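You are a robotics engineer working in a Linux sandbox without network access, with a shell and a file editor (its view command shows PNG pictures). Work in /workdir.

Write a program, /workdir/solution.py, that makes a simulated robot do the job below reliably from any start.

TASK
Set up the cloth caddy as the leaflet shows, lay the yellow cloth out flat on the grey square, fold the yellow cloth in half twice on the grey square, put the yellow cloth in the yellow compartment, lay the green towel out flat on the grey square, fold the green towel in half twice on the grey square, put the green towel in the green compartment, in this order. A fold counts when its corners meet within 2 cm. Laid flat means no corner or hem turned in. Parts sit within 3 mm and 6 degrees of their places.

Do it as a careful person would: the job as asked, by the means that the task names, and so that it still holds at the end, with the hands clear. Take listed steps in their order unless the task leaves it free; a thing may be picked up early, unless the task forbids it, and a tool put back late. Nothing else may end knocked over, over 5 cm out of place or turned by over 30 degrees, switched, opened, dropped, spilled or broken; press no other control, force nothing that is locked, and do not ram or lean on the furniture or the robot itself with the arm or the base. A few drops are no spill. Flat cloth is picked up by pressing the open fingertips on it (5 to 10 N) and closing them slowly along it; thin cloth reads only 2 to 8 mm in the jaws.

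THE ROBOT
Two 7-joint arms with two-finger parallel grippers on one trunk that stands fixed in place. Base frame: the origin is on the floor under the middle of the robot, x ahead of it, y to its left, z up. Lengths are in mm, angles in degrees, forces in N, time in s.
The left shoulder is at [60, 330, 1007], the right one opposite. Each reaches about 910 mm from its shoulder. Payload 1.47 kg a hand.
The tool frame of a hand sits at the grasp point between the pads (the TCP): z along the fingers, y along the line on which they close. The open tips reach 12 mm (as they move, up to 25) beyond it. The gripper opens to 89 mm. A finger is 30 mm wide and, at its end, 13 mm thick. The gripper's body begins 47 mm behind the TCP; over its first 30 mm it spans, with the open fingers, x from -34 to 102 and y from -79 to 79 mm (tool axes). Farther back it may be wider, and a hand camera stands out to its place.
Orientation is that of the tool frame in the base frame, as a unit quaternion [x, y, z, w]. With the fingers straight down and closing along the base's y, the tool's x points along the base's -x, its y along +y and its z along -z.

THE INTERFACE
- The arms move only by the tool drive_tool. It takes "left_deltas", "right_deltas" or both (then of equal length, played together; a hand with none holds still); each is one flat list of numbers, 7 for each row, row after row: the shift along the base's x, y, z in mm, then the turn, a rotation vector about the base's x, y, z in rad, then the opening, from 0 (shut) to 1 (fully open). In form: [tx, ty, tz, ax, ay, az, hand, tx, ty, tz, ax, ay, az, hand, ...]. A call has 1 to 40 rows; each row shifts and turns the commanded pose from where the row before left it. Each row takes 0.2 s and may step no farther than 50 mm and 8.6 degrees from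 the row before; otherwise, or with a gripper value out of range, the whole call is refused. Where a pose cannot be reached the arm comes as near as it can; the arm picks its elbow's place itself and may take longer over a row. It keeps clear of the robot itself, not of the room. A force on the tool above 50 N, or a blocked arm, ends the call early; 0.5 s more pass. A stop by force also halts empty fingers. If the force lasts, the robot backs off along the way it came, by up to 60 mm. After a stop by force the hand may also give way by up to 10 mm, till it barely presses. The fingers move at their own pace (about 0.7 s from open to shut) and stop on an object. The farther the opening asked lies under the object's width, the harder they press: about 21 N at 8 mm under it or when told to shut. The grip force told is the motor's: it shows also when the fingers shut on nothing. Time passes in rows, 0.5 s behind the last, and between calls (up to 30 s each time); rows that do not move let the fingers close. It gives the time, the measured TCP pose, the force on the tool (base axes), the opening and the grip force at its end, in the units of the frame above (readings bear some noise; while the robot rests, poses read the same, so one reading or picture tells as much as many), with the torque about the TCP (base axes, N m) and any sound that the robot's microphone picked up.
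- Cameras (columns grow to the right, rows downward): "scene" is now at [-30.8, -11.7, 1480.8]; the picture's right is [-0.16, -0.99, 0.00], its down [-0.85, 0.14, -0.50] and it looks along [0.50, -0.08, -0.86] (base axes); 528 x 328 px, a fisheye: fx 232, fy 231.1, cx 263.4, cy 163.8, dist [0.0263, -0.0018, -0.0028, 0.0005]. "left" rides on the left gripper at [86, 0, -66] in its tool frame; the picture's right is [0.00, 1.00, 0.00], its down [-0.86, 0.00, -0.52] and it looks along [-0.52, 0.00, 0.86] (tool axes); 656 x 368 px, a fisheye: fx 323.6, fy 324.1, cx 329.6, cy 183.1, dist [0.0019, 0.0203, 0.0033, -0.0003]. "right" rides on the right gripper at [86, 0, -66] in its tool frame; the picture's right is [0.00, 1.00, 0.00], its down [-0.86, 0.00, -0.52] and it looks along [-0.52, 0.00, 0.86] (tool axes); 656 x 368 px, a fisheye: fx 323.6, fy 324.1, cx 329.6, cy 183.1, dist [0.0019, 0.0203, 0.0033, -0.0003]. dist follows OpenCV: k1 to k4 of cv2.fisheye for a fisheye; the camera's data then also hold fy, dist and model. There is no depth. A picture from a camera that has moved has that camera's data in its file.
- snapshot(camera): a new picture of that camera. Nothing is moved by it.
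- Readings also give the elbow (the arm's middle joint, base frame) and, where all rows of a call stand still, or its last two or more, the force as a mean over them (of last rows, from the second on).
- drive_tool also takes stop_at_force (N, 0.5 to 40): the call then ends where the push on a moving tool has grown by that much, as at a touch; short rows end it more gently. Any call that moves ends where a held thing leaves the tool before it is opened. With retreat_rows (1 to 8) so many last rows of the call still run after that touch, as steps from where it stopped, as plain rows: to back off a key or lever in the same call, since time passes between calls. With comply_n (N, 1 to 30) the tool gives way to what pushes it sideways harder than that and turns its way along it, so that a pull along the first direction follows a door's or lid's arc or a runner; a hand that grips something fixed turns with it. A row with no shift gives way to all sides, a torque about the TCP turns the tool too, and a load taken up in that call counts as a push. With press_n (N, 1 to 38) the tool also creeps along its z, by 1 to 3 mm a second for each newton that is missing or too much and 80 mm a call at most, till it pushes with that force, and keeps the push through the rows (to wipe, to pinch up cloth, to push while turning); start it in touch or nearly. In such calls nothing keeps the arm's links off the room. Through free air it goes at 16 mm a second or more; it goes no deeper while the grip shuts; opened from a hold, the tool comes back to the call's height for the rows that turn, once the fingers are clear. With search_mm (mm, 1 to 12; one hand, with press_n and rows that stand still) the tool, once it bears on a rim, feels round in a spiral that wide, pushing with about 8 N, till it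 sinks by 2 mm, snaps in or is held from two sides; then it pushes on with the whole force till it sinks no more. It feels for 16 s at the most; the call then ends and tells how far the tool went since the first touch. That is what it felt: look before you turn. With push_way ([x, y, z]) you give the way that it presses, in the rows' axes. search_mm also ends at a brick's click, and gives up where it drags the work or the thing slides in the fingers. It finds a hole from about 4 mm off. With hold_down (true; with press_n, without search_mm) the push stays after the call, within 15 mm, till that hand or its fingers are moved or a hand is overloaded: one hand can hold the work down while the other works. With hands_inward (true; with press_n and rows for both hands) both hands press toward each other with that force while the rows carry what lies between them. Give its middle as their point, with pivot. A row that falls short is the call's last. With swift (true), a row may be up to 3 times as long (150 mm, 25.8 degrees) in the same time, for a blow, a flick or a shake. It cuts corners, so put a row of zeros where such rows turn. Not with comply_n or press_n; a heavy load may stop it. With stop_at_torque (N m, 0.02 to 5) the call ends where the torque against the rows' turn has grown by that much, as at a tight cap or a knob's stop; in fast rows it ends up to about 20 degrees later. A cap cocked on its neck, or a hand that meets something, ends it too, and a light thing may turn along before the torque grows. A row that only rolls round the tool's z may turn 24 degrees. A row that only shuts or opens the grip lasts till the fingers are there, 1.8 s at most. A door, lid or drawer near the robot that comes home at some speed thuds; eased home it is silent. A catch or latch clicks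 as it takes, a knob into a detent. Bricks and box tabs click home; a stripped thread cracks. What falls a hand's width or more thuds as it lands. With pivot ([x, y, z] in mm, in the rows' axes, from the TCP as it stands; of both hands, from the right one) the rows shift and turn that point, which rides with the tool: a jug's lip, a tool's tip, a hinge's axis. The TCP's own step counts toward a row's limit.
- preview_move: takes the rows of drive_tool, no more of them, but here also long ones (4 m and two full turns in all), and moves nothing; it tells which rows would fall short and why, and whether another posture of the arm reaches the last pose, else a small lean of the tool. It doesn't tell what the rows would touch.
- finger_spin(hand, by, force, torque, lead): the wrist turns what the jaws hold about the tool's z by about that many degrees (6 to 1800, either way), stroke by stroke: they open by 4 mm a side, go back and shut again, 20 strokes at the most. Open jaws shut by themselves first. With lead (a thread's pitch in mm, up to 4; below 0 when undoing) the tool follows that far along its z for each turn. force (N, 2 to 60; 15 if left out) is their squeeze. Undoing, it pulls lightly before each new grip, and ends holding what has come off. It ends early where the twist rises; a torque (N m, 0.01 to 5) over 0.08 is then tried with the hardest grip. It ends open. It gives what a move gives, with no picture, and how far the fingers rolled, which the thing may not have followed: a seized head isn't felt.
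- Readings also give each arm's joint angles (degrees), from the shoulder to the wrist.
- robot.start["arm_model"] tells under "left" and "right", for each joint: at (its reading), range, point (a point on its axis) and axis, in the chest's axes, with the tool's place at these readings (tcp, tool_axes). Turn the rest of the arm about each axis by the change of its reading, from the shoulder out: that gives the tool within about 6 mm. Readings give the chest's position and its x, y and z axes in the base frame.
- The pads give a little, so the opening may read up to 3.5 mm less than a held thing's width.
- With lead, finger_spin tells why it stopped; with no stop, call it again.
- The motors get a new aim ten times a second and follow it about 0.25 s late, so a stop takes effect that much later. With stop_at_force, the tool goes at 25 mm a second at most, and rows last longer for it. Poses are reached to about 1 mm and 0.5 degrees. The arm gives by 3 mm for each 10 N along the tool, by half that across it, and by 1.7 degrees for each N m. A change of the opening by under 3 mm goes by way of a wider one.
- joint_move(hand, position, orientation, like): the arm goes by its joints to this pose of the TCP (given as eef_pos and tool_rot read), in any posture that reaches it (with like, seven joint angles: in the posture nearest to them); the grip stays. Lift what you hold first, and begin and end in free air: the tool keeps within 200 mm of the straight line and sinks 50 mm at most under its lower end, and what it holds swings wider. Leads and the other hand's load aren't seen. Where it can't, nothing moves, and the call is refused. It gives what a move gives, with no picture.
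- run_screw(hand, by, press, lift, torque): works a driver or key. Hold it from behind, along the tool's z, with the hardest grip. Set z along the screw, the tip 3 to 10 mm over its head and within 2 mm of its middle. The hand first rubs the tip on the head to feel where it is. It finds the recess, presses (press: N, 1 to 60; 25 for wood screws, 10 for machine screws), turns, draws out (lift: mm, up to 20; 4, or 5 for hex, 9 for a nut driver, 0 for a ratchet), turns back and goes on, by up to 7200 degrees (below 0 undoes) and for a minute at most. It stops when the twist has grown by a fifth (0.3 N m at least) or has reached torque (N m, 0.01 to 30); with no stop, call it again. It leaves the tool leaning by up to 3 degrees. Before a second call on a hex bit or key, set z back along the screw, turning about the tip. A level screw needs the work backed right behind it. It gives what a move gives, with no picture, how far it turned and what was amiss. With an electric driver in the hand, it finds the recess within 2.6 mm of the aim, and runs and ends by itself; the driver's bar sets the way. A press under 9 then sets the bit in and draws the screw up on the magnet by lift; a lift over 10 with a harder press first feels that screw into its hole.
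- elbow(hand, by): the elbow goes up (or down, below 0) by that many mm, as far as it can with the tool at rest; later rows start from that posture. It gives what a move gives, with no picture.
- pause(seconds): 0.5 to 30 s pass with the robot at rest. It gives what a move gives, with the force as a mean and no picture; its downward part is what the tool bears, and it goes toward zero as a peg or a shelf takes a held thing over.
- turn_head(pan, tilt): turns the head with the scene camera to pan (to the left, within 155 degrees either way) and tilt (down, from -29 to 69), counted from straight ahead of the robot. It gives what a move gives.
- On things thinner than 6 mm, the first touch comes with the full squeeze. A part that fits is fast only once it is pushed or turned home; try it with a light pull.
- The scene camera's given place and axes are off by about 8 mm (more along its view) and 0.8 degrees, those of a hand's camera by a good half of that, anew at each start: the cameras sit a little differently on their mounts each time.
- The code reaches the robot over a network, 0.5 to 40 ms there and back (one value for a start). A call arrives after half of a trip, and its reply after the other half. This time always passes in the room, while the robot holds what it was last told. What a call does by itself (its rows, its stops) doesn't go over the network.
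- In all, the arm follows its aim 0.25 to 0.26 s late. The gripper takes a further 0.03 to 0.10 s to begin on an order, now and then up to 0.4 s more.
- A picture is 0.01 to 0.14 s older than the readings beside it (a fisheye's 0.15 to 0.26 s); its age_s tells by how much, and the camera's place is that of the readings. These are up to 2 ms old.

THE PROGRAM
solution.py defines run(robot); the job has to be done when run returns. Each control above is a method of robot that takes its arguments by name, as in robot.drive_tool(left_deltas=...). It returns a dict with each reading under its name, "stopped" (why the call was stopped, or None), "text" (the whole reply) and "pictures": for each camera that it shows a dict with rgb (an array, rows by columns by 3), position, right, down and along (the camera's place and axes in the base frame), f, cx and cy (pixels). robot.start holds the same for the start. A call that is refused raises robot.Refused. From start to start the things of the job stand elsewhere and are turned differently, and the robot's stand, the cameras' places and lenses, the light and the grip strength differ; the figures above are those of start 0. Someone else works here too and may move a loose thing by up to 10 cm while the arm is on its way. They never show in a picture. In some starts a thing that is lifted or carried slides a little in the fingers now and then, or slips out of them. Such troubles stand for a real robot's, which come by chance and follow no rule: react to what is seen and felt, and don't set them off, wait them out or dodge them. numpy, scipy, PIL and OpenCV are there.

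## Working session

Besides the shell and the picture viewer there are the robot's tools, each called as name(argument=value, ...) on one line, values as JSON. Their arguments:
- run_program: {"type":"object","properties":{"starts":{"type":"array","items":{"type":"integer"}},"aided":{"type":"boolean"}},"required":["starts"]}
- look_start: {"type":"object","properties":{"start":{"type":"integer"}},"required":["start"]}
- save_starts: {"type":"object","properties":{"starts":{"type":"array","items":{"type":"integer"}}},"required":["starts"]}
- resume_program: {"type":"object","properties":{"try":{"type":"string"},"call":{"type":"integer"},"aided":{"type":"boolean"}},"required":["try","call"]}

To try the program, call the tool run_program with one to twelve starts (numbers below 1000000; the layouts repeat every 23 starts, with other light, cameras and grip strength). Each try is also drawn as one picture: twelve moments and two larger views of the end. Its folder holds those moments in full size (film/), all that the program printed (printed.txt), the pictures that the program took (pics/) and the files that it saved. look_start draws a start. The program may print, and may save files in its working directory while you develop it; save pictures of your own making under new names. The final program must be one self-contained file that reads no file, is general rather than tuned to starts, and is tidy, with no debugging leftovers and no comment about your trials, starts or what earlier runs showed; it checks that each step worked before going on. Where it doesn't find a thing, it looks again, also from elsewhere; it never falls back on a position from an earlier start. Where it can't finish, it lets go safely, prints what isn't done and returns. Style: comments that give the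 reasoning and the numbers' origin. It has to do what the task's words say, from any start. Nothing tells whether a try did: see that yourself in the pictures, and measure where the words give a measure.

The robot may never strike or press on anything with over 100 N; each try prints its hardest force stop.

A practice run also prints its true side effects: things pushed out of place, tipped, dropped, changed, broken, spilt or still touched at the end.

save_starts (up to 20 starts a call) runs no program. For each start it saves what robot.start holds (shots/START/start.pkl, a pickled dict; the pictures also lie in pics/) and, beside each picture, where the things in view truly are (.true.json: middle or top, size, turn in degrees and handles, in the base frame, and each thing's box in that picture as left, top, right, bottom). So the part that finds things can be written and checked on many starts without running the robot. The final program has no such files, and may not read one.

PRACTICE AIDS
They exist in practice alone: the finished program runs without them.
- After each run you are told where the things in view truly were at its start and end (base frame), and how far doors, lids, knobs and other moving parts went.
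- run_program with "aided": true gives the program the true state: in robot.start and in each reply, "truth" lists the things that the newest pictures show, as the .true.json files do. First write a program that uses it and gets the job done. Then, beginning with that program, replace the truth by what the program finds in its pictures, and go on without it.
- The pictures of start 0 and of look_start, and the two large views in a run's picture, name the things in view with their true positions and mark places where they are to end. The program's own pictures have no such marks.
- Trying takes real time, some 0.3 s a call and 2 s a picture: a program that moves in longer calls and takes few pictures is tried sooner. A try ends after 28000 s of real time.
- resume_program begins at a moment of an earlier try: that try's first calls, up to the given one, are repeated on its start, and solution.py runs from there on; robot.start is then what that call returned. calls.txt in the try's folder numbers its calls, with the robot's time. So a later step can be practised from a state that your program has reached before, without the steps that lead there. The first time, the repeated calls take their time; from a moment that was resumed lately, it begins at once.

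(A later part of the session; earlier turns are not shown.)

```bash
cd /workdir/src; cat p4_cloth.py
```

```text
# ---------------------------------------------------------------- the cloths in pictures

CLOTH = 275                                 # the side of either cloth, measured in the pictures
THICK = {'yellow': 2.3, 'green': 4.5}       # what one layer reads when pinched, that is doubled and squeezed
PINCH = {'yellow': 46, 'green': 54}         # the least opening that gathers a safe ridge; the towel is stiffer


def outline_of(mask, grid):
    """Points 1 mm apart round the mask, counterclockwise."""
    line = max(cv2.findContours(mask.astype(np.uint8), cv2.RETR_EXTERNAL, cv2.CHAIN_APPROX_NONE)[0], key=cv2.contourArea)
    points = grid.xy(line[:, 0])
    if cross(points, np.roll(points, -1, 0)).sum() < 0:
        points = points[::-1]
    points = ndi.gaussian_filter1d(points, 1.0, axis=0, mode='wrap')
    points = np.vstack([points, points[:1]])
    run = np.r_[0, np.cumsum(norm(np.diff(points, axis=0)))]
    return np.stack([np.interp(np.arange(run[-1]), run, xy) for xy in points.T], 1)


def line_through(points):
    """A point on the best line, its direction from the first point on, and the scatter about it."""
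    middle = points.mean(0)
    _, spread, axes = np.linalg.svd(points - middle, full_matrices=False)
    return middle, axes[0] * np.sign(axes[0] @ (points[-1] - points[0])), spread[1] / np.sqrt(len(points))


@dataclass
class Corner:
    tip: np.ndarray
    inward: np.ndarray
    index: int          # along the outline
    doubt: float        # about 2 for a true corner of the cloth, 8 for a mere bulge
    angle: float = 0


def corners_of(outline, leg=26):
    """Where the outline bends sharply. A true corner is square and pointed and has straight legs."""
    before, after = np.roll(outline, 10, 0) - outline, np.roll(outline, -10, 0) - outline
    bend = 180 - np.degrees(np.arctan2(cross(after, before), (before * after).sum(1))) % 360
    corners = []
    for i in np.flatnonzero((bend > 40) & (bend == ndi.maximum_filter1d(bend, 17, mode='wrap'))):
        (p, d, rough), (q, e, rough_too) = (line_through(outline.take(i + way * np.arange(4, leg), 0, mode='wrap')) for way in (-1, 1))
        angle = (bearing(d) - bearing(e)) % 360
        if 25 < angle < 150:
            tip = p + d * cross(q - p, e) / cross(d, e)
            blunt = norm(outline - tip).min()
            corners.append(Corner(tip, unit(d + e), i, abs(angle - 90) / 15 + blunt / 1.2 + max(rough, rough_too) / 0.4, angle))
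    return corners


class Shape:
    """What a picture from above shows of a cloth whose edges lie at height z."""

    def __init__(self, view, grid, mask, z):
        self.outline = outline_of(mask, grid)
        self.centre, self.cover = grid.middle(mask), mask.sum() / CLOTH ** 2
        # The outermost points: far left, far right, near right and near left.
        self.turn = wrap(oblong(self.outline)[3], 90)
        self.quad = np.array([self.outline[np.argmax(self.outline @ heading(self.turn + way))] for way in (45, -45, -135, 135)])
        self.sides = norm(self.quad - np.roll(self.quad, -1, 0))
        self.fill = mask.sum() / cv2.contourArea(self.quad.astype(np.float32))
        # A hem or fold lying on the cloth shows as a sharp step in brightness, of some 4 % a mm.
        light = np.log(cv2.GaussianBlur(view.plan(view.rgb[..., 1], grid, z).astype(np.float32), (0, 0), 1.2) + 8)
        steps = np.hypot(ndi.sobel(light, 0), ndi.sobel(light, 1)) / 8 * ndi.binary_erosion(mask, iterations=5)
        self.seams = (steps > 0.04).sum()
        self.corners = corners_of(self.outline)
        for corner in self.corners:
            near = norm(grid.points - corner.tip - 22 * corner.inward) < 26
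            corner.doubt += abs(corner.angle - 90) / 15 + np.clip((np.sort(steps[near])[-40] - 0.018) * 60, 0, 2.5)
        for p in cv2.approxPolyDP(cv2.convexHull(self.outline.astype(np.float32)), 7, True)[:, 0]:
            if all(norm(corner.tip - p) > 30 for corner in self.corners):
                self.corners.append(self.bulge(np.argmin(norm(self.outline - p))))
        self.image, self.grid, self.mask = view.plan(view.rgb, grid, z), grid, mask  #D

    def bulge(self, i):
        along = self.outline[(i + 18) % len(self.outline)] - self.outline[i - 18]
        return Corner(self.outline[i], unit(vec(-along[1], along[0])), i, 8)

    def edge(self, p, way):
        """Where the line from p along way leaves the cloth."""
        near = np.abs(cross(self.outline - p, way)) < 1.5
        return p + way * ((self.outline[near] - p) @ way).max()

    def flat(self):
        """A corner turned in leaves a blunt one, and a hem turned in takes 4 % or more of the area."""
        sharp = all(any(norm(corner.tip - p) < 10 and 60 < corner.angle < 108 for corner in self.corners) for p in self.quad)
        return sharp and self.cover > 0.965 and 0.96 < self.fill < 1.06 and self.sides.min() > 0.93 * CLOTH and self.seams < 400

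    def save(self, tag, marks={}):  #D
        im = self.image[..., ::-1].copy(); px = lambda p: tuple(int(x) for x in ((self.grid.centre - p[:2]) / self.grid.mm + self.grid.half)[::-1])  #D
        for p in self.outline[::4]: im[px(p)[::-1]] = (255, 0, 0)  #D
        for c in self.corners: cv2.circle(im, px(c.tip), 3, (0, 0, 255), 1); cv2.putText(im, '%.1f/%d' % (c.doubt, c.angle), (px(c.tip)[0] + 6, px(c.tip)[1] - 6), 0, 0.42, (255, 255, 255), 1)  #D
        for h, p in marks.items(): cv2.putText(im, h[0].upper(), (px(p)[0] - 5, px(p)[1] + 5), 0, 0.6, (255, 0, 255), 2)  #D
        self.tag = tag; cv2.imwrite(f'top{tag}.png', im)  #D


# ---------------------------------------------------------------- handling a cloth

def leaning_to_reach(hand, p, yaw):
    """Beyond 695 from the shoulder, each degree of lean gains some 4 mm."""
    return attitude(yaw, np.clip((radius(hand, p) - 695) / 4, 0, 40), azimuth(hand, p))


def within_wrist(hand, p, yaw):
    middle = 180 + azimuth(hand, p)
    return np.clip(yaw, middle - 165, middle + 165)


def clearance(places):
    """How far each hand's place is from the other's arm, seen from above."""
    gaps = []
    for hand in BOTH:
        arm, other = places[hand][:2] - SHOULDER[hand], places[OTHER[hand]][:2] - SHOULDER[hand]
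        gaps.append(norm(other - arm * np.clip(other @ arm / (arm @ arm), 0, 1)))
    return min(gaps)


class Cloth:
    """One cloth on its way from its heap to its compartment."""

    def __init__(self, arms, colour, square, caddy):
        self.arms, self.colour, self.square, self.caddy = arms, colour, square, caddy
        self.jaw, self.thick = PINCH[colour], THICK[colour]
        self.place = None       # where it should be now
        self.let_go_at = 0      # +1 or -1 if it was just spread and let go at the far or near side
        self.tag = ''  #D

    # -- looking

    def patches(self, view, grid, z):
        """The patches of its colour, largest first, without the caddy's floor and the leaflet behind."""
        mask = view.plan(view.colourness(self.colour), grid, z) > 0.5
        found = [blob for blob in grid.blobs(mask, 5000, 1.3 * CLOTH ** 2)
                 if grid.middle(blob)[0] < self.square[0] + 270 and not self.caddy.covers(grid.middle(blob))]
        return sorted(found, key=lambda blob: -blob.sum())

    def view_of(self, p, height):
        # From a little nearer than p, so that the open fingers hide nothing of a flat cloth.
        hand = min(BOTH, key=lambda hand: radius(hand, p))
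        short = max(0, radius(hand, p) - 680)
        view = self.arms.look(hand, p - (25, 0) - short * heading(azimuth(hand, p)), height, 180, np.degrees(short / height))
        for hand in BOTH:
            self.arms.untwist(hand)
        return view

    def look(self, layers=1):
        def guesses():
            if self.place is not None:
                yield self.place
            for scene in scene_views(self.arms):
                grid = Grid(self.square, (330, 750), 3)
                yield from (grid.middle(blob) for blob in self.patches(scene, grid, 15)[:3])

        z = self.thick * (layers - 0.5)
        for guess in guesses():
            for _ in range(3):
                view, grid = self.view_of(guess, 410 if layers == 1 else 330), Grid(guess, 270)
                found = self.patches(view, grid, z)
                if not found:
                    break
                shape = Shape(view, grid, ndi.binary_fill_holes(found[0]), z)
                if norm(shape.centre - guess) < 70:
                    self.place = shape.centre
                    shape.save(f'{self.arms.shots:03d}{self.tag}'); log('look', shape.tag, 't', self.arms.last['time'], 'cover', shape.cover, 'centre', shape.centre, 'sides', shape.sides, 'fill', shape.fill, 'seams', shape.seams, 'oblong', vec(*oblong(shape.outline)[1:]))  #D
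                    return shape
                guess = shape.centre
        raise Failed(f'the {self.colour} cloth was not found on the table')

    def on_square(self, shape):
        return np.abs(shape.outline - self.square).max() < SQUARE

    # -- pinching and letting go

    def pinch(self, hand, p, a, jaw, force=7, layers=1):
        """Presses the open fingers on the cloth at p, closes them slowly and lifts a little."""
        arms = self.arms
        # A leaning finger, 30 wide, touches with its corner first.
        touch = 15 * np.sin(np.radians(norm(a[1:]))) + 1.5 * self.thick * (layers - 1)
        arms.path([{hand: (*tips_at(at(p, z), a), jaw)} for z in (90, touch + 9)])
        arms.move(hand, *tips_at(at(p, -8), a), stop_at_force=3)
        arms.jaw[hand] = 0
        closing = [[0] * 6 + [width / FULL_OPENING] for width in (*np.linspace(jaw - 9, 14, 3), 0, 0)]
        arms.rows({hand: closing}, press_n=force, push_way=[0, 0, -1])
        o = arms.opening(hand); z = arms.place(hand)  #D
        arms.rise([hand], 14)
        log('  pinch', hand, z, a, jaw, 'open', o, arms.opening(hand))  #D
        return arms.holds(hand)

    def corner_pose(self, hand, corner, jaw, ridge=0, twist=0):
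        """Where and how to pinch a corner, with both fingers just inside its two hems.

        ridge is the wanted angle of the gathered ridge to the corner's middle line, and twist the
        turn that the hand is to make afterwards. They give way to the arm's reach and the wrist's stop.
        """
        inward, choices = bearing(corner.inward), []
        for angle in range(-45, 46, 15):
            p = corner.tip + sum(heading(inward + k) * max(16, 3 + (jaw / 2 + 6) * abs(np.sin(np.radians(angle - k)))) for k in (-45, 45))
            if not corner.angle:
                p = corner.tip + 36 * corner.inward
            out = azimuth(hand, p) + wrap(inward + angle - azimuth(hand, p), 180)
            lean = lean_to_reach(hand, p, out)      # only along the ridge, or one finger would not touch
            for flip in (0, 180):
                wound = wrap(inward + angle + flip - azimuth(hand, p) - 180)
                now, later = abs(wound), abs(wound + twist)
                cost = abs(angle - ridge) / 15 + lean / 5 + max(now, later) / 200 + max(0, now - 150) / 3 + max(0, later - 150) / 8
                choices.append((cost, p, attitude(azimuth(hand, p) + 180 + np.clip(wound, -168, 168), min(lean, 32), out)))
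        return min(choices, key=lambda choice: choice[0])[1:]

    def hover(self, p, a, jaw):
        return (*tips_at(at(p, 90), a), jaw)

    def seen_again(self, hand, corner, within):
        """The corner as the hand's camera now shows it, since it may have moved; None if it is gone."""
        view, grid = self.arms.view(hand), Grid(corner.tip, within + 40)
        mask = view.plan(view.colourness(self.colour), grid, 2) > 0.5
        if mask.sum() < 500:
            return None
        same = [c for c in corners_of(outline_of(mask, grid), 22) if norm(c.tip - corner.tip) < within and c.inward @ corner.inward > 0.6]
        if same and corner.angle:
            return min(same, key=lambda c: norm(c.tip - corner.tip) + 4 * c.doubt)
        return corner if mask[norm(grid.points - corner.tip - 32 * corner.inward) < 5].any() else None

    def take_corner(self, hand, corner, within=45, **wishes):
        """Returns the corner as it was taken, or None."""
        for jaw in self.jaw + vec(0, 5, 10):
            self.arms.move(hand, *self.hover(*self.corner_pose(hand, corner, jaw, **wishes), jaw), wait=1)
            corner = self.seen_again(hand, corner, within)
            if corner is None or self.pinch(hand, *self.corner_pose(hand, corner, jaw, **wishes), jaw):
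                return corner
        return None

    def let_go(self, hands):
        self.arms.grip(hands, 40)
        self.arms.rise(hands, 110)

    def unpinch(self, shifts, jaw):
        """The pinch run backwards, which smooths the ridge out again, while each hand moves by its shift."""
        arms = self.arms
        rows = {hand: [[0] * 7] * 4 + [[*shift / 4, 0, 0, 0, 0, width / FULL_OPENING]
                                       for width in np.linspace(max(arms.opening(hand) + 6, 14), jaw, 4)]
                for hand, shift in shifts.items()}
        arms.jaw.update(dict.fromkeys(shifts, jaw))
        arms.rows(rows, press_n=4, push_way=[0, 0, -1])
        arms.rise(shifts, 110)

    def trail(self, hand, yaw):
        """Lifts the cloth clear and lays it down in a trail across the square, which brings out corners."""
        arms, side = self.arms, SIDE[hand]

        def pose(y, z, lean, way):
            return {hand: (at(self.square + (-45, side * y), z), attitude(yaw, lean, -side * way))}

        first = at(0.7 * arms.p[hand][:2] + 0.3 * (self.square - (45, 0)), 300)
        arms.path([{hand: (first, attitude(yaw, 20, azimuth(hand, first)))}, pose(-60, 390, 30, 70), pose(-135, 385, 40, 70)])
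        if arms.holds(hand):
            arms.path([pose(-80, 320, 40, 70), pose(20, 215, 30, 80), pose(140, 70, 30, 80), pose(220, 36, 20, 90)], step=45)
        self.let_go([hand])
        self.place = self.square + (-45, side * 60)

    def put_down(self):
        """Frees both hands after a step that went wrong, without letting the cloth fall."""
        arms = self.arms
        holding = [hand for hand in BOTH if arms.holds(hand)]
        if not holding or arms.p[holding[0]][2] < 100:
            return self.let_go(BOTH)
        spare = OTHER[holding[0]]
        arms.path([{spare: (None, None, 54)}, {spare: PARK[spare]}])
        self.trail(holding[0], 180)

    # -- laying it flat

    def best_pair(self, shape):
        """Two corners, one for each hand, that seem to be the ends of one hem, or None."""
        choices = []
        for left, right in permutations(shape.corners, 2):
            corners, apart, way = {L: left, R: right}, norm(left.tip - right.tip), unit(left.tip - right.tip)
            far = max(radius(hand, c.tip + 32 * c.inward) for hand, c in corners.items())
            if not 105 < apart < 1.17 * CLOTH or way[1] < -0.25 or far > 775:
                continue
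            i, j = sorted((left.index, right.index))
            arcs = shape.outline[i:j], np.vstack([shape.outline[j:], shape.outline[:i]])
            crooked = min(np.abs(cross(arc - left.tip, way)).max() for arc in arcs)
            between = abs(wrap(bearing(left.inward) - bearing(right.inward)))
            # Corners that were just let go are the likeliest to be creased: better take the other two.
            doubts = sorted(min(c.doubt + np.clip(self.let_go_at * (c.tip[0] - self.square[0]) / 100, -0.8, 0.8), 8.5) for c in (left, right))
            cost = (doubts[0] + 0.7 * doubts[1] + min(crooked / 9, 3) + abs(between - 90) / 22
                    + min(shape.cover, 1) * abs(apart - CLOTH) / 18 + max(0, far - 715) / 25 + 0.7 * (1 - way[1]))
            choices.append((cost, corners))
        cost, corners = min(choices, key=lambda choice: choice[0], default=(np.inf, None))
        return corners if cost < 17 else None

    def take_pair(self, corners, way):
        """Pinches both corners. Returns the yaws that will turn the hem between them square to the robot."""
        arms = self.arms
        turn = wrap(90 - bearing(corners[L].tip - corners[R].tip))

        def twist(hand, corner):
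            return turn + np.clip(wrap(bearing(vec(-way, -SIDE[hand])) - bearing(corner.inward) - turn), -50, 50)

        wishes = {hand: dict(ridge=-SIDE[hand] * way * 45, twist=twist(hand, corners[hand])) for hand in BOTH}
        poses = {hand: self.corner_pose(hand, corners[hand], self.jaw, **wishes[hand]) for hand in BOTH}
        right = poses[R][0]
        crowded = clearance({L: poses[L][0], R: right}) < 160     # the width of a hand
        arms.path([{L: self.hover(*poses[L], self.jaw), R: PARK[R] if crowded else self.hover(*poses[R], self.jaw)}])
        yaws = {}
        for hand in BOTH:
            corner = self.take_corner(hand, corners[hand], 85 if crowded and hand == R else 45, **wishes[hand])
            if corner is None:
                return None
            yaws[hand] = within_wrist(hand, self.square + (100 * way, 110 * SIDE[hand]), arms.a[hand][0] + twist(hand, corner))
            if crowded and hand == L:
                # The left hand swings its corner round the other one, till there is room for the right.
                arm = arms.p[L][:2] - right
                for part in np.linspace(0, 1, 11):
                    to = right + max(0.92 * norm(arm), 172) * heading(bearing(arm) + part * turn)
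                    if clearance({L: to, R: right}) > 168:
                        break
                a = leaning_to_reach(L, to, arms.a[L][0] + part * twist(L, corner)) + attitude(0, 10, -90)
                arms.move(L, at(to, 60), a, step=25)
        return yaws

    def pulled_taut(self, waypoint, force=1.5):
        """Parts the hands till the cloth between them is taut, and returns how far they are apart."""
        for hand in BOTH:
            self.arms.sync(hand)
        self.arms.path([waypoint], stop_at_force=force)
        return norm(self.arms.place(L) - self.arms.place(R))

    def spread(self, corners, heaped):
        """Hangs the cloth up by two corners and lays it on the square. False if it is still in the hands."""
        arms = self.arms
        # The hem ends up at the side of the square where it is now, so that no hand turns far.
        way = 1 if cross(corners[L].inward + corners[R].inward, corners[L].tip - corners[R].tip) < 0 else -1
        yaws = self.take_pair(corners, way)
        if yaws is None:
            return False
        width = norm(arms.p[L] - arms.p[R])
        if heaped:
            # Pulled open low over the table first: if the corners are opposite ones, it stays spread out.
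            along, middle = unit((arms.p[L] - arms.p[R])[:2]), (arms.p[L] + arms.p[R])[:2] / 2
            room = 160 - abs(along[0]) * CLOTH / 2
            middle = vec(np.clip(middle[0], self.square[0] - 20 - room, self.square[0] - 20 + room),
                         max(middle[1], self.square[1] - 160 + along[1] * CLOTH / 2))

            def low(width):
                places = {hand: middle + SIDE[hand] * along * width / 2 for hand in BOTH}
                return {hand: (at(p, 75), leaning_to_reach(hand, p, arms.a[hand][0]) + attitude(0, 8, -90 * SIDE[hand]))
                        for hand, p in places.items()}

            arms.path([low(width)])
            width = self.pulled_taut(low(CLOTH), 2)
            log('  low', width)  #D
            if width > CLOTH - 6:
                arms.rise(BOTH, -35)
                return False

        def both(x, z, width, lean, apart):
            # Leaning apart at the top keeps the wrists clear of each other.
            return {hand: (at(self.square + (x, SIDE[hand] * width / 2), z),
                           attitude(yaws[hand], lean, 0) + attitude(0, apart, -90 * SIDE[hand])) for hand in BOTH}

        arms.path([{hand: (arms.p[hand] + 100 * UP,) for hand in BOTH}, both(-25, 340, min(width - 8, CLOTH - 50), 10, 15)])
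        width = self.pulled_taut(both(-25, 340, CLOTH + 8, 10, 15)) - 5
        log('  way', way, 'stretched', width, arms.opening(L), arms.opening(R))  #D
        if not (arms.holds(L) and arms.holds(R)) or width > CLOTH - 3:
            return False
        end, apart = way * (CLOTH / 2 - 14) - 8, np.clip((175 - width) / 3, 0, 15)

        def before_end(by, z, down=0):
            x = end - way * by
            return both(x, z, width, (1 - down) * max(15, (x + 105) / 9) + down * way * 12, (1 - down) * 12 + down * apart)

        # One swift swing out and back: the lower hem flies outward and lands, and the rest is drawn off it.
        arms.path([before_end(130, CLOTH + 58)], wait=3)
        swing = ((170, CLOTH + 58), (250, CLOTH + 53), (290, CLOTH + 28), (240, CLOTH - 42), (160, CLOTH - 132, 0.4),
                 (95, 68, 0.8), (60, 46, 1), (30, 38, 1), (0, 33, 1))
        arms.path([before_end(*point) for point in swing], step=140, turn=20, swift=True, wait=1)
        self.place, self.let_go_at = self.square, way
        if apart > 4 or max(arms.p[hand][2] for hand in BOTH) > 50:
            return False
        if way < 0:
            arms.path([both(end - 4, 32, width, 0, 0)], step=10)
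        self.unpinch({hand: vec(0, 0.3 * SIDE[hand] * self.jaw) for hand in BOTH}, self.jaw + 2)
        return True

    def pull_out(self, shape, outermost, count):
        """Takes one corner, to drag the cloth onto the square or, if it is there, to trail it out anew."""
        arms = self.arms
        hand = L if shape.centre[1] > self.square[1] - 130 else R
        corners = shape.corners + [shape.bulge(i) for i in range(0, len(shape.outline), 25)]
        corners = [c for c in corners if radius(hand, c.tip + 32 * c.inward) < 775]
        if not corners:
            raise Failed(f'the {self.colour} cloth is out of reach')
        # Corners near the table's front edge, which is 40 short of the square's, come last.
        corner = min(corners, key=lambda c: (0 if outermost else c.doubt) - norm(c.tip - shape.centre) / 200
                     + 20 * (c.tip[0] < self.square[0] - 185) + max(0, radius(hand, c.tip + 32 * c.inward) - 755) / 3)
        shape.save(shape.tag, {hand: corner.tip + 32 * corner.inward})  #D
        arms.path([{OTHER[hand]: PARK[OTHER[hand]]}])
        if self.take_corner(hand, corner) is None:
            self.let_go([hand])
        elif self.astray(shape):
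            self.tag = '_d'  #D
            to = self.square + (-15, 10) + 125 * unit(self.square - (35, 0) - shape.centre)
            yaw = arms.a[hand][0] + np.clip(wrap(bearing(shape.centre - to) - bearing(corner.inward)), -60, 60)
            a = leaning_to_reach(hand, to, within_wrist(hand, to, yaw))
            arms.path([{hand: (arms.p[hand] + 15 * UP,)}, {hand: (at(to, 45), a)}], step=35)
            self.let_go([hand])
            self.place = to + 110 * unit(shape.centre - to)
        else:
            self.tag = '_t'  #D
            self.trail(hand, 180 + SIDE[hand] * (60, -30, 90)[count % 3])

    def astray(self, shape):
        return np.any(np.abs(shape.centre - self.square) > (115, 130))

    def lay_flat(self, shape=None):
        covers = []
        for count in range(25):
            shape = shape or self.look()
            if shape.flat() and self.on_square(shape):
                log('FLAT', self.colour, self.arms.last['time'])  #D
                return shape
            covers.append(shape.cover)
            stuck = len(covers) > 2 and max(covers[-3:]) < 0.66 and covers[-1] < covers[-3] + 0.08
            pair = None if stuck or self.astray(shape) else self.best_pair(shape)
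            self.let_go_at = 0
            if pair:
                shape.save(shape.tag, {h: c.tip + 32 * c.inward for h, c in pair.items()}); self.tag = '_s'  #D
                if not self.spread(pair, shape.cover < 0.7):
                    self.tag = '_x'  #D
                    self.put_down()
            else:
                self.pull_out(shape, stuck, count)
                covers = [] if stuck else covers
            shape = None
        raise Failed(f'the {self.colour} cloth could not be laid flat')
```

```bash
cd /workdir/src; cat p5_fold.py x_stow.py m_cloth.py; cat ../dev/xs.py ../dev/mk.sh
```

```text
    # -- folding: both hands lift the cloth by the ends of the crease, and lay it down as it hangs

    def lay_folded(self, pose):
        """pose(by, z, down) holds the crease by that much before its place. The hems land first, swung outward."""
        arms, half = self.arms, CLOTH / 2
        if not (arms.path([pose(half + 72, half + 42, 0)], step=35, wait=3) and arms.holds(L) and arms.holds(R)):
            return False
        log('  hang', arms.opening(L), arms.opening(R)); arms.view('scene')  #D
        swing = ((half + 52, half + 22, 0), (half - 15, half - 28, 0.2), (70, 65, 0.6), (35, 45, 1), (12, 39, 1), (0, 38, 1))
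        if not arms.path([pose(*point) for point in swing], step=140, turn=20, swift=True, wait=1):
            return False
        arms.grip(BOTH, 27)
        arms.path([pose(-30, 42, 1), pose(-40, 110, 1)], step=20)
        return True

    def fold_once(self, shape):
        """The strip is laid at a slant, so that each hand can get at one of its long edges."""
        arms, quad, slant = self.arms, shape.quad, 50
        along = unit(quad[0] + quad[3] - quad[1] - quad[2])
        places = {hand: shape.edge(quad.mean(0), SIDE[hand] * along) - 18 * SIDE[hand] * along for hand in BOTH}
        a = attitude(bearing(along))
        arms.path([{hand: self.hover(places[hand], a, self.jaw) for hand in BOTH}])
        if not all(self.pinch(hand, places[hand], a, self.jaw) for hand in BOTH):
            return False

        def both(middle, z, width, turn=0, lean=0):
            return {hand: (at(middle + SIDE[hand] * heading(90 + turn) * width / 2, z), attitude(90 + turn, lean, turn)) for hand in BOTH}

        middle, width = (places[L] + places[R]) / 2, norm(places[L] - places[R])
        arms.path([both(middle, CLOTH / 2 + 48, width - 3)], step=30)
        width = self.pulled_taut(both(middle, CLOTH / 2 + 48, width + 20)) - 4
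        self.place = self.square + (-5, np.clip(-self.square[1] / 4, -10, 10))
        crease = self.place - (CLOTH / 4 - 12) * heading(slant)
        return self.lay_folded(lambda by, z, down: both(crease + by * heading(slant), z, width, slant, 35))

    def fold_again(self, shape, jaw=None, force=9, inset=18, lean=10):
        arms = self.arms
        jaw = jaw or self.jaw + 6
        middle, _, _, angle = oblong(shape.outline)
        across = 50 + wrap(angle + 90 - 50, 180)

        def facing(hand, across, lean):
            # The hands are only 100 apart: each leans away from the other, its camera outside.
            yaw = across + 180 * (hand == L)
            return attitude(yaw, lean, yaw)

        places = {hand: shape.edge(middle, SIDE[hand] * heading(across)) - (inset if hand == L else 20) * SIDE[hand] * heading(across) for hand in BOTH}
        leans = {L: lean, R: 12}
        above = {hand: self.hover(places[hand], facing(hand, across, leans[hand]), jaw) for hand in BOTH}
        arms.path([{hand: (p + vec(0, 100 * SIDE[hand], 60), a, width) for hand, (p, a, width) in above.items()}, above])
        if not (self.pinch(L, places[L], facing(L, across, leans[L]), jaw, force, 2) and self.pinch(R, places[R], facing(R, across, leans[R]), self.jaw + 6, 9, 2)):
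            return False
        arms.view(L); arms.view(R)  #D

        def both(middle, z, width, across=90, lean=0):
            return {hand: (at(middle + SIDE[hand] * heading(across) * width / 2, z), facing(hand, across, 11) + attitude(0, lean, 0)) for hand in BOTH}

        middle, width = (arms.p[L] + arms.p[R])[:2] / 2, norm(arms.p[L] - arms.p[R])
        arms.path([both(middle, CLOTH / 2 + 52, width, across), both(middle, CLOTH / 2 + 52, width)], step=30)
        arms.view(L); arms.view(R)  #D
        self.place = self.square + (-5, -self.square[1] / 2)
        crease = self.place - (CLOTH / 4 - 12, 0)
        laid = self.lay_folded(lambda by, z, down: both(crease + (by, 0), z, width, 90, 25 + 10 * down))
        if laid:
            arms.path([{hand: (arms.p[hand] + vec(0, 100 * SIDE[hand], 60),) for hand in BOTH}])
        return laid

    def pick_pack(self, shape, kind, jaw, force=9, k=1.0, inset=0, tilt=None):
        arms = self.arms; q = shape.quad; u = unit(q[0] + q[1] - q[2] - q[3]); edge = shape.edge(q.mean(0), -u)
        self.yaw = easy_yaw(R, edge, 90, 180)
        if kind == 'spine':
            self.yaw = 180; self.reach = CLOTH / 2 - inset
            return self.pinch(R, edge + inset * u, attitude(180 + bearing(u)), jaw, force, 4)
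        if tilt is None: tilt = np.degrees(2.5 * self.thick / 70) if kind == 'scoop' else 0
        a = attitude(self.yaw + bearing(u), tilt, bearing(u)); p = edge + (jaw / 2 + inset) * u
        self.reach = CLOTH / 2 - jaw / 2 - inset
        arms.path([{R: (*tips_at(at(p, z), a), jaw)} for z in (90, 4.5 * self.thick + 9)])
        arms.move(R, *tips_at(at(p, -8), a), stop_at_force=3)
        arms.jaw[R] = 0; n = 6; widths = np.linspace(jaw, 3 * self.thick, n + 1)[1:]; d = k * (jaw - 3 * self.thick) / 2 / n
        arms.rows({R: [[0] * 6 + [jaw / FULL_OPENING]] * 2 + [[*(d * u), 0, 0, 0, 0, w / FULL_OPENING] for w in widths] + [[0] * 7] * 2}, press_n=force, push_way=[0, 0, -1])
        o = arms.opening(R); z = arms.place(R); arms.view(R)
        arms.rise([R], 14)
        log('  pack', kind, z, a, jaw, 'open', o, arms.opening(R))
        return arms.holds(R)

    def lay_pack(self, centre, floor):
        arms = self.arms; r = self.reach; far = centre[0] + 68
        def pose(x, z, lean=12): return {R: tips_at(vec(x, centre[1], floor + z), attitude(self.yaw, lean, 0))}
        here = arms.p[R][:2]
        arms.path([{R: (at(here + (25, 0), 80),)}, {R: (at(here + (70, 0), r + 50),)}, {R: (at(here + (70, 0), r + 110),)}], step=20)
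        arms.path([pose(far - 15, r + 80)], step=30, wait=3); log('  pack hang', arms.opening(R)); arms.view('scene')
        arms.path([pose(far - 8, r + 22)], step=20)
        arms.path([pose(far - 25, r - 5), pose(far - 0.55 * r, 0.62 * r), pose(far - 0.85 * r, 0.32 * r), pose(far - r + 6, 3 * self.thick + 8)], step=20, wait=1)
        arms.grip([R], arms.opening(R) + 18)
        arms.rise([R], 90, step=20)

    def peek(self, shape, tag):
        arms = self.arms; a = attitude(255, 18, 255); c = shape.quad[0]
        arms.path([{L: (at(c - 85 * heading(255), 180) - rotation(a).apply(CAMERA), a, FULL_OPENING), R: PARK[R]}, {L: (at(c - 85 * heading(255), 100) - rotation(a).apply(CAMERA), a)}], wait=3)
        cv2.imwrite(f'peek{arms.shots:03d}{tag}.png', arms.view(L).rgb[..., ::-1]); arms.rise([L], 100)


FOLDS = [dict(), dict(force=18), dict(jaw=80), dict(inset=30), dict(inset=42), dict(inset=30, force=18), dict(inset=30, jaw=76, force=14), dict(inset=26, lean=3, force=5)]
STOWS = [dict(kind='scoop', jaw=60, inset=-4), dict(kind='scoop', jaw=44, inset=-4), dict(kind='top', jaw=70, inset=10, k=1.0), dict(kind='spine', jaw=64, inset=20), dict(kind='scoop', jaw=60, inset=-4, k=0.3), dict(kind='scoop', jaw=76, inset=-4)]


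def run(robot):
    arms = Arms(robot); k = int(np.argmin(norm(np.array(XS[:12]) + 0.5 - robot.start['left_eef_pos'][:2])))
    square = survey(arms); caddy = find_caddy(arms)
    colour = 'yellow' if k % 3 == 0 else 'green'; log(k, colour)
    if colour == 'green':
        y = Cloth(arms, 'yellow', square, caddy).look().centre
        arms.path([{L: (at(y, 110), attitude(180), 62)}, {L: (at(y, 35),)}]); arms.grip([L], 0)
        arms.path([{L: (at(y, 160),)}, {L: (at(square + (-45, 540), 160),)}, {L: (at(square + (-45, 520), 80),)}]); arms.grip([L], 62)
        arms.move(L, at(square + (-85, 500), 260))
    cloth = Cloth(arms, colour, square, caddy)
    for n in range(3):
        fold = FOLDS[(k + 3 * n) % len(FOLDS)]; stow = STOWS[(k + k // 6 + 2 * n) % len(STOWS)]
        shape = cloth.lay_flat()
        if not cloth.fold_once(shape): log('fold1 failed'); cloth.put_down(); continue
        cloth.tag = 'fold1'; shape = cloth.look(2); log('VARIANT', fold)
        if not cloth.fold_again(shape, **fold): log('fold2 failed'); cloth.put_down(); continue
        cloth.tag = 'fold2'; shape = cloth.look(4); cloth.peek(shape, 'fold2'); log('STOW', stow)
        last = n == 2 or arms.last['time'] > 470
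        arms.path([{L: PARK[L]}])
        if cloth.pick_pack(shape, **stow): cloth.lay_pack(cloth.place, 0)
        else: cloth.let_go([R])
        cloth.tag = 'moved'; shape = cloth.look(4); cloth.peek(shape, 'moved')
        if last:
            arms.path([{L: PARK[L]}])
            if cloth.pick_pack(shape, **stow): cloth.lay_pack(caddy.compartment(colour), FLOOR)
            cv2.imwrite('peek999stowed.png', arms.look(R, caddy.compartment(colour), 250).rgb[..., ::-1])
            return
        cloth.tag = ''

XS = [[442, 135], [531, 92], [383, 81], [457, 69], [453, 92], [440, 141], [384, 72], [438, 149], [380, 92], [481, 114], [388, 48], [453, 90], [384, 72], [454, 88], [440, 142], [434, 160], [423, 187], [363, 146], [444, 127], [456, 78], [438, 146], [452, 95], [457, 68]]
#!/bin/bash
cat "$@" > /workdir/solution.py
python3 -m pyflakes /workdir/solution.py 2>/dev/null || python3 -c "import ast;ast.parse(open('/workdir/solution.py').read())"
```

```bash
cd /workdir/src; cat p3_caddy.py m_caddy.py; cat ../dev/m4.py ../dev/t8.py
```

```text
# ---------------------------------------------------------------- the caddy and its parts

# Sizes measured in calibrated pictures. The caddy's own x runs from its yellow to its green end.
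END = {'yellow': -1, 'green': 1}
FLOOR, WALL = 4, 45
PATCH_AT, PATCH_HALF = 93.3, (79, 78)       # the compartments' coloured floors
SOCKET_AT, SOCKET_TOP = (70, -107), 32      # the sockets are on the outside of one long wall
DIVIDER_LONG, DIVIDER_HIGH = 178, 50
REST_FLOOR = 5                              # the divider stands this high in its slotted rest
HEAD_RADIUS, HEAD_LONG, STEM_RADIUS, PEG_LONG = 11, 26, 5, 42


class Caddy:
    def __init__(self, centre, turn):
        self.centre, self.turn = centre, turn

    def point(self, x, y):
        return self.centre + x * heading(self.turn) + y * heading(self.turn + 90)

    def compartment(self, colour):
        return self.point(END[colour] * PATCH_AT, 0)

    def socket(self, colour):
        return self.point(END[colour] * SOCKET_AT[0], SOCKET_AT[1])

    def covers(self, xy, margin=0):
        """Whether xy lies within the outer walls, which measure 376 by 188."""
        d = xy - self.centre
        return (np.abs(d @ heading(self.turn)) < 188 + margin) & (np.abs(d @ heading(self.turn + 90)) < 94 + margin)


def spot_caddy(view, near, reach):
    """A yellow and a green patch side by side, at the distance of the caddy's floors."""
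    grid = Grid(near, reach, 2.5)
    found = [[grid.middle(blob) for blob in grid.blobs(view.plan(view.colourness(colour), grid, FLOOR) > 0.5, 9000, 36000)]
             for colour in END]
    pairs = [(abs(norm(green - yellow) - 2 * PATCH_AT), yellow, green) for yellow in found[0] for green in found[1]]
    for off, yellow, green in sorted(pairs, key=lambda pair: pair[0]):
        # Between the floors runs a light strip; between two heaps of cloth there is dark table.
        strip = view.sample(view.whiteness(), np.linspace(yellow, green, 60)[None], FLOOR)
        if off < 30 and strip.max() > 0.45 * np.percentile(view.whiteness(), 90):
            return Caddy((yellow + green) / 2, bearing(green - yellow))
    return None


def fit_caddy(view, caddy):
    """Places the caddy by the eight edges of its coloured floors."""
    x = np.r_[caddy.centre, caddy.turn]
    for reach in (14, 4):
        edges = []
        for colour in END:
            for side in (0, 90, 180, 270):
                out, half = heading(x[2] + side), PATCH_HALF[side // 90 % 2]
                starts = Caddy(x[:2], x[2]).compartment(colour) + out * half
                starts = starts + np.linspace(-68, 68, 18)[:, None] * heading(x[2] + side + 90)
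                edges.append((colour, side, half, view.onto(view.edge(view.chroma(colour), starts, FLOOR, out, reach), FLOOR)))
        # The fourth unknown, a scale, takes up what the camera's height is off by.
        fit = least_squares(lambda x: np.concatenate([
            (x[:2] + (points - x[:2]) * x[3] - Caddy(x[:2], x[2]).compartment(colour)) @ heading(x[2] + side) - half
            for colour, side, half, points in edges]), np.r_[x, 1], loss='cauchy', f_scale=reach / 8)
        x = fit.x[:3]
    log('caddy', np.round(fit.x, 3).tolist(), np.median(np.abs(fit.fun)), len(fit.fun))  #D
    return Caddy(x[:2], x[2]) if len(fit.fun) > 40 and np.median(np.abs(fit.fun)) < 1 else None


def find_caddy(arms, known=None):
    """Measures the caddy from above its middle, where its walls hide none of its floor."""
    def guesses():
        yield known
        for scene in scene_views(arms):
            yield spot_caddy(scene, vec(620, 0), (330, 800))

    for caddy in guesses():
        for _ in range(3 if caddy else 0):
            view = arms.look(R, caddy.centre, 300, easy_yaw(R, caddy.centre, caddy.turn + 270))
            caddy = spot_caddy(view, caddy.centre, 330)
            caddy = caddy and fit_caddy(view, caddy)
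            if caddy is None:
                break
            if norm(caddy.centre - view.eye[:2]) < 30:
                return caddy
    raise Failed('the caddy was not found')


def search_views(arms, caddy):
    """Pictures of the table round the caddy, first of the side on which its parts are laid out."""
    for x, y, yaw in ((0, -230, 90), (80, -230, 180), (-110, -230, 180), (0, -60, 90), (-40, -400, 120), (0, 200, 200)):
        p = caddy.centre + (x, y)
        yield arms.look(R, p, 340, easy_yaw(R, p, yaw))


def spot_divider(view, caddy):
    """The middle and bearing of the divider's top edge, and the width of what shows of it."""
    top = REST_FLOOR + DIVIDER_HIGH
    grid = Grid(view.eye, (view.eye[2] - top) * 0.9, 0.5)
    white = view.plan(view.whiteness(), grid, top)
    table = np.percentile(white[white > 0], 25)
    # An edge lies halfway between the table and the brightest spot near it.
    mask = (white > 1.8 * table) & (white > (table + ndi.maximum_filter(white, 13)) / 2)
    for blob in grid.blobs(mask, 400, 9000):
        middle, length, width, angle = oblong(grid.points[blob])
        if abs(length - DIVIDER_LONG) < 12 and width < 45 and not caddy.covers(middle, 15):
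            log('divider', middle, length, width, angle)  #D
            return middle, angle, width
    return None


def find_divider(arms, caddy):
    """Looks from where only the top edge shows, in the attitude in which the hand will grip."""
    for view in search_views(arms, caddy):
        found = spot_divider(view, caddy)
        for _ in range(4):
            if found is None:
                break
            middle, yaw = found[0], easy_yaw(R, found[0], found[1], 180)
            found = spot_divider(arms.look(R, middle, 250, yaw), caddy)
            if found and found[2] < 7 and norm(found[0] - middle) < 6:
                return found[0], easy_yaw(R, found[0], found[1], 180)
    raise Failed('the divider was not found standing in its rest')


def divider_seated(arms, caddy):
    """Pushes the divider home near both ends and checks the height of its top there."""
    heights = [arms.feel(R, at(caddy.point(0, y), FLOOR + DIVIDER_HIGH), attitude(180 + caddy.turn), 10) for y in (50, -50)]
    return np.abs(np.subtract(heights, FLOOR + DIVIDER_HIGH)).max() < 3


def holding_divider(p, bottom, yaw):
    """The hand's pose on the divider. The ends of the fingers go 26 below its top, 8 above the rest."""
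    return tips_at(at(p, bottom + DIVIDER_HIGH - 26), attitude(yaw, CAMERA_LEAN, yaw + 180))


def insert_divider(arms, caddy):
    """Slips the held divider into its slots, one end first. True if it went down to the floor.

    It has 1 mm of play at each end, no more than the arm's steps. So one lower corner dips into its
    slot well clear of the wall and then slides up to the wall; that leaves all the play to the other.
    """
    yaw = easy_yaw(R, caddy.centre, caddy.turn + 270)
    axis = at(heading(caddy.turn), 0)

    def pose(x, y, z, tilt, turn=0):
        corner = at(caddy.point(x, y - DIVIDER_LONG / 2), z)
        return swung(swung(holding_divider(caddy.point(x, y), z, yaw), corner, axis, tilt), corner, UP, turn)

    for x in (0, 1.5, -1.5, 3, -3):
        if not arms.settle(R, *pose(x, 4, WALL + 14, 7)):
            return False
        entered = arms.move(R, *pose(x, 4, WALL - 7, 7), step=1.5, stop_at_force=3)
        log('  dip', x, entered, arms.place(R) - pose(x, 4, WALL, 7)[0], arms.last['right_ft_force'], arms.last['right_wrist_torque'])  #D
        if entered:
            break
    else:
        return False
    for turn in (0, 0.6, -0.6, 1.2, -1.2):
        arms.move(R, *pose(x, -2, WALL - 7, 7, turn), step=2)
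        entered = arms.path([{R: pose(x, -2, WALL - 7, 0, turn)}, {R: pose(x, -2, WALL - 14, 0, turn)}], step=1.5, stop_at_force=3)
        log('  level', turn, entered, arms.place(R) - pose(x, -2, WALL, 0)[0], arms.a[R], arms.last['right_ft_force'], arms.last['right_wrist_torque'])  #D
        if entered:
            arms.move(R, *pose(x, -1, FLOOR - 2, 0, turn), step=3, stop_at_force=6)
            log('  down', arms.place(R) - pose(x, -1, FLOOR, 0)[0], arms.last['right_ft_force'], arms.last['right_wrist_torque'])  #D
            return True
    return False


def set_divider(arms, caddy):
    for _ in range(3):
        middle, yaw = find_divider(arms, caddy)
        # The fingers keep the lean of the look, so the camera's errors are the same as over the caddy.
        arms.settle(R, *holding_divider(middle, REST_FLOOR + 40, yaw), 30)
        if arms.move(R, *holding_divider(middle, REST_FLOOR, yaw), stop_at_force=5):
            arms.grip([R], 0)
        log('  grip', arms.opening(R), arms.last['right_ft_force'], arms.last['right_wrist_torque'], arms.place(R) - arms.p[R])  #D
        arms.path([{R: (arms.p[R] + 16 * UP,)}], step=6)
        arms.rise([R], 85)
        if not arms.holds(R):
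            continue
        for _ in range(3):
            caddy = find_caddy(arms, caddy)
            if insert_divider(arms, caddy) or not arms.holds(R):
                break
            arms.rise([R], 60)
        arms.grip([R], 24)
        arms.rise([R], 60)
        caddy = find_caddy(arms, caddy)
        if divider_seated(arms, caddy):
            return caddy
    raise Failed('the divider is not in its slots')


def peg_outlines(view, colour):
    """The outlines (pixels) of all patches of that colour that are about as large as a peg."""
    chroma = view.chroma(colour)
    labels, _ = ndi.label(view.colourness(colour) > 0.5)
    for k, box in enumerate(ndi.find_objects(labels), 1):
        corner = np.array([box[1].start, box[0].start]) - 4
        end = np.array([box[1].stop, box[0].stop]) + 4
        if corner.min() < 0 or end[0] > labels.shape[1] or end[1] > labels.shape[0] or not 16 < (end - corner).max() < 170:
            continue
        # Enlarged four times and cut halfway up each edge, for a fraction of a pixel.
        part = np.s_[corner[1]:end[1], corner[0]:end[0]]
        near = ndi.binary_dilation(labels[part] == k, iterations=2)
        large = cv2.resize(chroma[part] * near, None, fx=4, fy=4, interpolation=cv2.INTER_CUBIC)
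        mask = (large > ndi.maximum_filter(large, 17) / 2) & (large > large.max() / 5)
        line = max(cv2.findContours(mask.astype(np.uint8), cv2.RETR_EXTERNAL, cv2.CHAIN_APPROX_NONE)[0], key=len)
        yield (line[::max(1, len(line) // 50), 0] + 0.5) / 4 - 0.5 + corner


def fit_peg(view, pixels, pose, start):
    """Fits pose(x) = (middle of the head's top, axis toward the stem) so that the outline's rays graze the peg."""
    rays = view.ray(pixels)

    def misses(x):
        top, axis = pose(x)
        depths = (rays @ (top + PEG_LONG / 2 * axis - view.eye))[:, None] + np.arange(-26, 26.1, 0.5)
        q = view.eye + depths[..., None] * rays[:, None] - top
        along = q @ axis
        across = norm(q - along[..., None] * axis)
        gaps = []
        for thick, long in ((HEAD_RADIUS, HEAD_LONG), (STEM_RADIUS, PEG_LONG)):
            u, w = across - thick, np.maximum(-along, along - long)
            gaps.append(np.minimum(np.maximum(u, w), 0) + np.hypot(np.maximum(u, 0), np.maximum(w, 0)))
        return np.min(gaps, (0, 2))

    fit = least_squares(misses, start, loss='soft_l1', f_scale=0.5, diff_step=None, max_nfev=25)
    return (np.abs(fit.fun).mean(), *pose(fit.x))


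def spot_peg(view, colour, caddy):
    """The peg as (top, axis), standing or lying, whichever explains an outline best."""
    fits = []
    for pixels in peg_outlines(view, colour):
        p = view.onto(pixels.mean(0), 20)
        area = cv2.contourArea(view.onto(pixels, 20).astype(np.float32))
        if not 200 < area < 1700 or norm(p - view.eye[:2]) > 1.1 * view.eye[2]:
            continue
        tops = [PEG_LONG] + [SOCKET_TOP + HEAD_LONG] * bool(norm(p - caddy.socket(colour)) < 35)
        fits += [fit_peg(view, pixels, lambda x: (at(x, z), -UP), view.onto(pixels.mean(0), z - 13)) for z in tops]
        z = HEAD_RADIUS + FLOOR * caddy.covers(p)
        p, _, _, angle = oblong(view.onto(pixels, z))
        fits += [fit_peg(view, pixels, lambda x: (at(x, z), at(heading(x[2]), 0)), np.r_[p - 20 * heading(way), way])
                 for way in angle + np.arange(0, 360, 90)]
    if not fits:
        return None
    miss, top, axis = min(fits, key=lambda fit: fit[0])
    log('peg', colour, miss, top, axis, np.round([f[0] for f in fits], 2).tolist())  #D
    return (top, axis) if miss < 1.2 else None


def upright(axis):
    return axis[2] < -0.5


def find_peg(arms, colour, caddy, known=None):
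    """Looks at the peg from close above until a picture confirms the one before."""
    def guesses():
        yield known
        for view in search_views(arms, caddy):
            yield spot_peg(view, colour, caddy)

    for peg in guesses():
        for _ in range(3 if peg else 0):
            middle = peg[0] + HEAD_LONG / 2 * peg[1]
            peg = spot_peg(arms.look(R, middle, 210, easy_yaw(R, middle, 180 + azimuth(R, middle))), colour, caddy)
            if peg is None:
                break
            if norm(peg[0][:2] + HEAD_LONG / 2 * peg[1][:2] - middle[:2]) < 15:
                return peg
    raise Failed(f'the {colour} peg was not found')


def grip_peg(arms, p, a):
    """Comes down with the ends of the fingers to p, grips and lifts. True if the head is in the jaws."""
    arms.path([{R: (*tips_at(at(p, 90), a), 38)}])
    arms.settle(R, *tips_at(p + 32 * UP, a))
    if arms.move(R, *tips_at(p, a), stop_at_force=4):
        arms.grip([R], 0)
    log('  grip', arms.opening(R), arms.last['right_ft_force'], arms.place(R) - arms.p[R])  #D
    if not abs(arms.opening(R) - 2 * HEAD_RADIUS) < 5:
        arms.grip([R], 38)
    arms.rise([R], 85, step=30, wait=1)
    return arms.holds(R)


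def set_down(arms, p, a):
    """Lowers the held peg till it touches, with the ends of the fingers at about p, and lets go."""
    if arms.path([{R: tips_at(at(p, p[2] + 70), a)}]) and arms.settle(R, *tips_at(p + 12 * UP, a)):
        arms.move(R, *tips_at(p - 2 * UP, a), step=1, stop_at_force=2.5)
    log('  set down', arms.place(R) - tips_at(p, a)[0], arms.opening(R), arms.last['right_ft_force'])  #D
    arms.grip([R], 40)
    arms.rise([R], 70, step=25)


def free_ground(square):
    """A place on the square, which is still empty, where the right hand can lean either way."""
    return square - (110, 100)


def lay_peg_on_square(arms, top, axis, square):
    """Takes a lying peg to free ground, stem pointing away, where the hand has room to lean far over."""
    p = top + 17 * axis     # between the head's middle and the peg's, to stay clear of things at either end
    yaw = easy_yaw(R, p, bearing(axis), 180)
    a = attitude(yaw, lean_to_reach(R, p, yaw + 180), yaw + 180)
    low = 2 + 15 * np.sin(np.radians(norm(a[1:])))     # a finger's lower corner, 15 from its middle, stays 2 high
    if not grip_peg(arms, at(p, top[2] - HEAD_RADIUS + low), a):
        return None
    # Of the two ways round, one would wind the wrist to its stop; a peg turned 50 degrees off serves too.
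    goal = square
    way = min((azimuth(R, goal) + off for off in (0, 50, -50)),
              key=lambda way: max(abs(wrap(yaw + way - bearing(axis) - 180 - azimuth(R, goal))), 131))
    yaw = easy_yaw(R, goal, yaw + way - bearing(axis))
    set_down(arms, at(goal, low), attitude(yaw, norm(a[1:]), yaw + 180))
    return at(goal - 17 * heading(way), HEAD_RADIUS), at(heading(way), 0)


def stand_peg_up(arms, top, axis, square):
    """The quarter turn is split: 58 degrees at the grip, and 32 after it, when the camera is the low side."""
    yaw = easy_yaw(R, top, bearing(axis) + 180)
    if not grip_peg(arms, at(top + 14 * axis, 15), attitude(yaw, 58, yaw + 180)):
        return None
    goal = free_ground(square)
    yaw = 180 + azimuth(R, goal)
    set_down(arms, at(goal - 4 * heading(yaw), PEG_LONG - 14), attitude(yaw, 32, yaw))
    return at(goal, PEG_LONG), -UP


def insert_peg(arms, caddy, colour, holding):
    """Lowers the held peg's stem into its socket. True if it went in."""
    # The fingers close along the wall, and lean toward it if they lean at all.
    socket = caddy.socket(colour)
    yaw = easy_yaw(R, socket, caddy.turn + 270)

    def stem_at(depth):
        return tips_at(*holding(at(socket, SOCKET_TOP - depth + PEG_LONG), yaw))

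    def depth():
        return stem_at(0)[0][2] - arms.place(R)[2]

    above = arms.move(R, *stem_at(-45), wait=1) and arms.move(R, *stem_at(-12), stop_at_force=4)
    if not (above and arms.settle(R, *stem_at(-12)) and arms.holds(R)):
        return False
    # The hole has 0.5 of play and no chamfer, so mostly the stem meets the rim and has to feel for it.
    arms.move(R, *stem_at(11), step=1.5, stop_at_force=3)
    touched = depth()
    log('  plumb', arms.place(R) - stem_at(0)[0], arms.last['right_ft_force'])  #D
    if touched < 7:
        arms.press(R, 6, search_mm=4)
        log('  searched', arms.place(R) - stem_at(0)[0], arms.last['right_ft_force'], arms.opening(R))  #D
        return depth() > touched + 7
    arms.move(R, *stem_at(PEG_LONG - HEAD_LONG), step=1.5, stop_at_force=4)
    return True


def carry_peg_to_socket(arms, top, caddy, colour, square):
    """Returns the caddy as last measured and where the peg should now be, if that is known."""
    lean = lean_to_reach(R, top, azimuth(R, top))

    def holding(top, yaw):
        # Nearly the whole head lies between the pads, or it would swivel there. They sit 5 off its
        # middle, which keeps their edges off the caddy's wall.
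        return top - 21 * UP + 5 * at(heading(yaw), 0), attitude(yaw, lean, yaw + 180)

    if not grip_peg(arms, *holding(top, 180 + azimuth(R, top))):
        return caddy, None
    for _ in range(2):
        inserted = insert_peg(arms, caddy, colour, holding)
        if inserted:
            arms.grip([R], 34)
        arms.rise([R], 70, step=20)
        caddy = find_caddy(arms, caddy)     # it is light, and a touch may have shifted it
        if inserted or not arms.holds(R):
            return caddy, (at(caddy.socket(colour), SOCKET_TOP + HEAD_LONG), -UP)
    # The peg may have turned in the fingers: put down, it can be gripped afresh.
    top = at(free_ground(square), PEG_LONG)
    set_down(arms, *holding(top, 180 + azimuth(R, top)))
    return caddy, (top, -UP)


def set_peg(arms, colour, caddy, square):
    peg = None
    for _ in range(10):
        top, axis = find_peg(arms, colour, caddy, peg)
        if upright(axis):
            seat = at(caddy.socket(colour), SOCKET_TOP + HEAD_LONG)
            if norm(top[:2] - seat[:2]) < 5:
                top[2] = arms.feel(R, seat, attitude(180 + caddy.turn), 10)
                if abs(top[2] - seat[2]) < 2.5:
                    return caddy
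            caddy, peg = carry_peg_to_socket(arms, top, caddy, colour, square)
        elif np.abs(top[:2] - square).max() < SQUARE - 60 and abs(wrap(bearing(axis) - azimuth(R, top))) < 70:
            peg = stand_peg_up(arms, top, axis, square)
        else:
            peg = lay_peg_on_square(arms, top, axis, square)
    raise Failed(f'the {colour} peg is not in its socket')


def run(robot):
    arms = Arms(robot)
    try:
        square = survey(arms); log('square', square, 't', arms.last['time'])
        caddy = find_caddy(arms)
        caddy = set_divider(arms, caddy); log('DIVIDER done', arms.last['time'])
        for colour in END:
            caddy = set_peg(arms, colour, caddy, square); log('PEG done', colour, arms.last['time'])
    except Failed as e:
        log('FAILED', e); print('FAILED', e)
    arms.look(R, caddy.point(0, -110), 300, 90)
    log([(n, t.get('centre'), t.get('tilt'), t.get('yaw'), t.get('foot_top_z')) for n, t in arms.truth.items() if 'peg' in n or n in ('divider', 'cloth caddy')])
import sys, cv2, numpy as np, glob, re
# m4.py run size pattern starts... : top*.png and peek*.png in order, one row per start
run, S, pat = sys.argv[1], int(sys.argv[2]), sys.argv[3]; rows=[]
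for k in sys.argv[4:]:
    ims=[]
    fs=glob.glob(f'/workdir/runs/{run}_start{k}/top*.png')+glob.glob(f'/workdir/runs/{run}_start{k}/peek*.png')
    for f in sorted(fs,key=lambda f:int(re.findall(r'(\d\d\d)',f.split('/')[-1])[0])):
        nm=f.split('/')[-1][:-4]
        if not re.search(pat,nm): continue
        im=cv2.imread(f)
        if nm.startswith('top'):
            c=im.shape[0]//2; h=125 if re.search('fold2|moved',nm) else 215; im=im[c-h:c+h,c-h:c+h]
        elif 'stowed' in nm: im=im[:,144:512]
        else: im=im[20:330,175:485]
        im=cv2.resize(im,(S,S),interpolation=cv2.INTER_AREA); cv2.putText(im,k+':'+nm,(4,14),0,0.5,(0,0,255),1); ims.append(im)
    n=int(1950//S)
    for i in range(0,len(ims),n): rows.append(np.hstack(ims[i:i+n]))
W=max(r.shape[1] for r in rows)
cv2.imwrite('/workdir/dev/m.png',np.vstack([np.pad(r,((0,0),(0,W-r.shape[1]),(0,0))) for r in rows]))
import sys,glob,pickle,cv2,numpy as np
# t8.py run start:n ... crop of hand pictures round the fingers
run=sys.argv[1]; ims=[]
for a in sys.argv[2:]:
    k,n=a.split(':'); f=glob.glob(f'/workdir/runs/{run}_start{k}/snap_{int(n):03d}_*.pkl')[0]
    im=pickle.load(open(f,'rb'))['pic']['rgb'][...,::-1]
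    if 'scene' in f: im=im[20:220,150:420]
    else: im=im[118:368,160:500]
    im=cv2.resize(im,(476,350),interpolation=cv2.INTER_CUBIC); cv2.putText(im,a+f[-9:-4],(4,16),0,0.6,(0,0,255),2); ims.append(im)
while len(ims)%4: ims.append(ims[0]*0)
cv2.imwrite('/workdir/dev/t.png',np.vstack([np.hstack(ims[i:i+4]) for i in range(0,len(ims),4)]))
```

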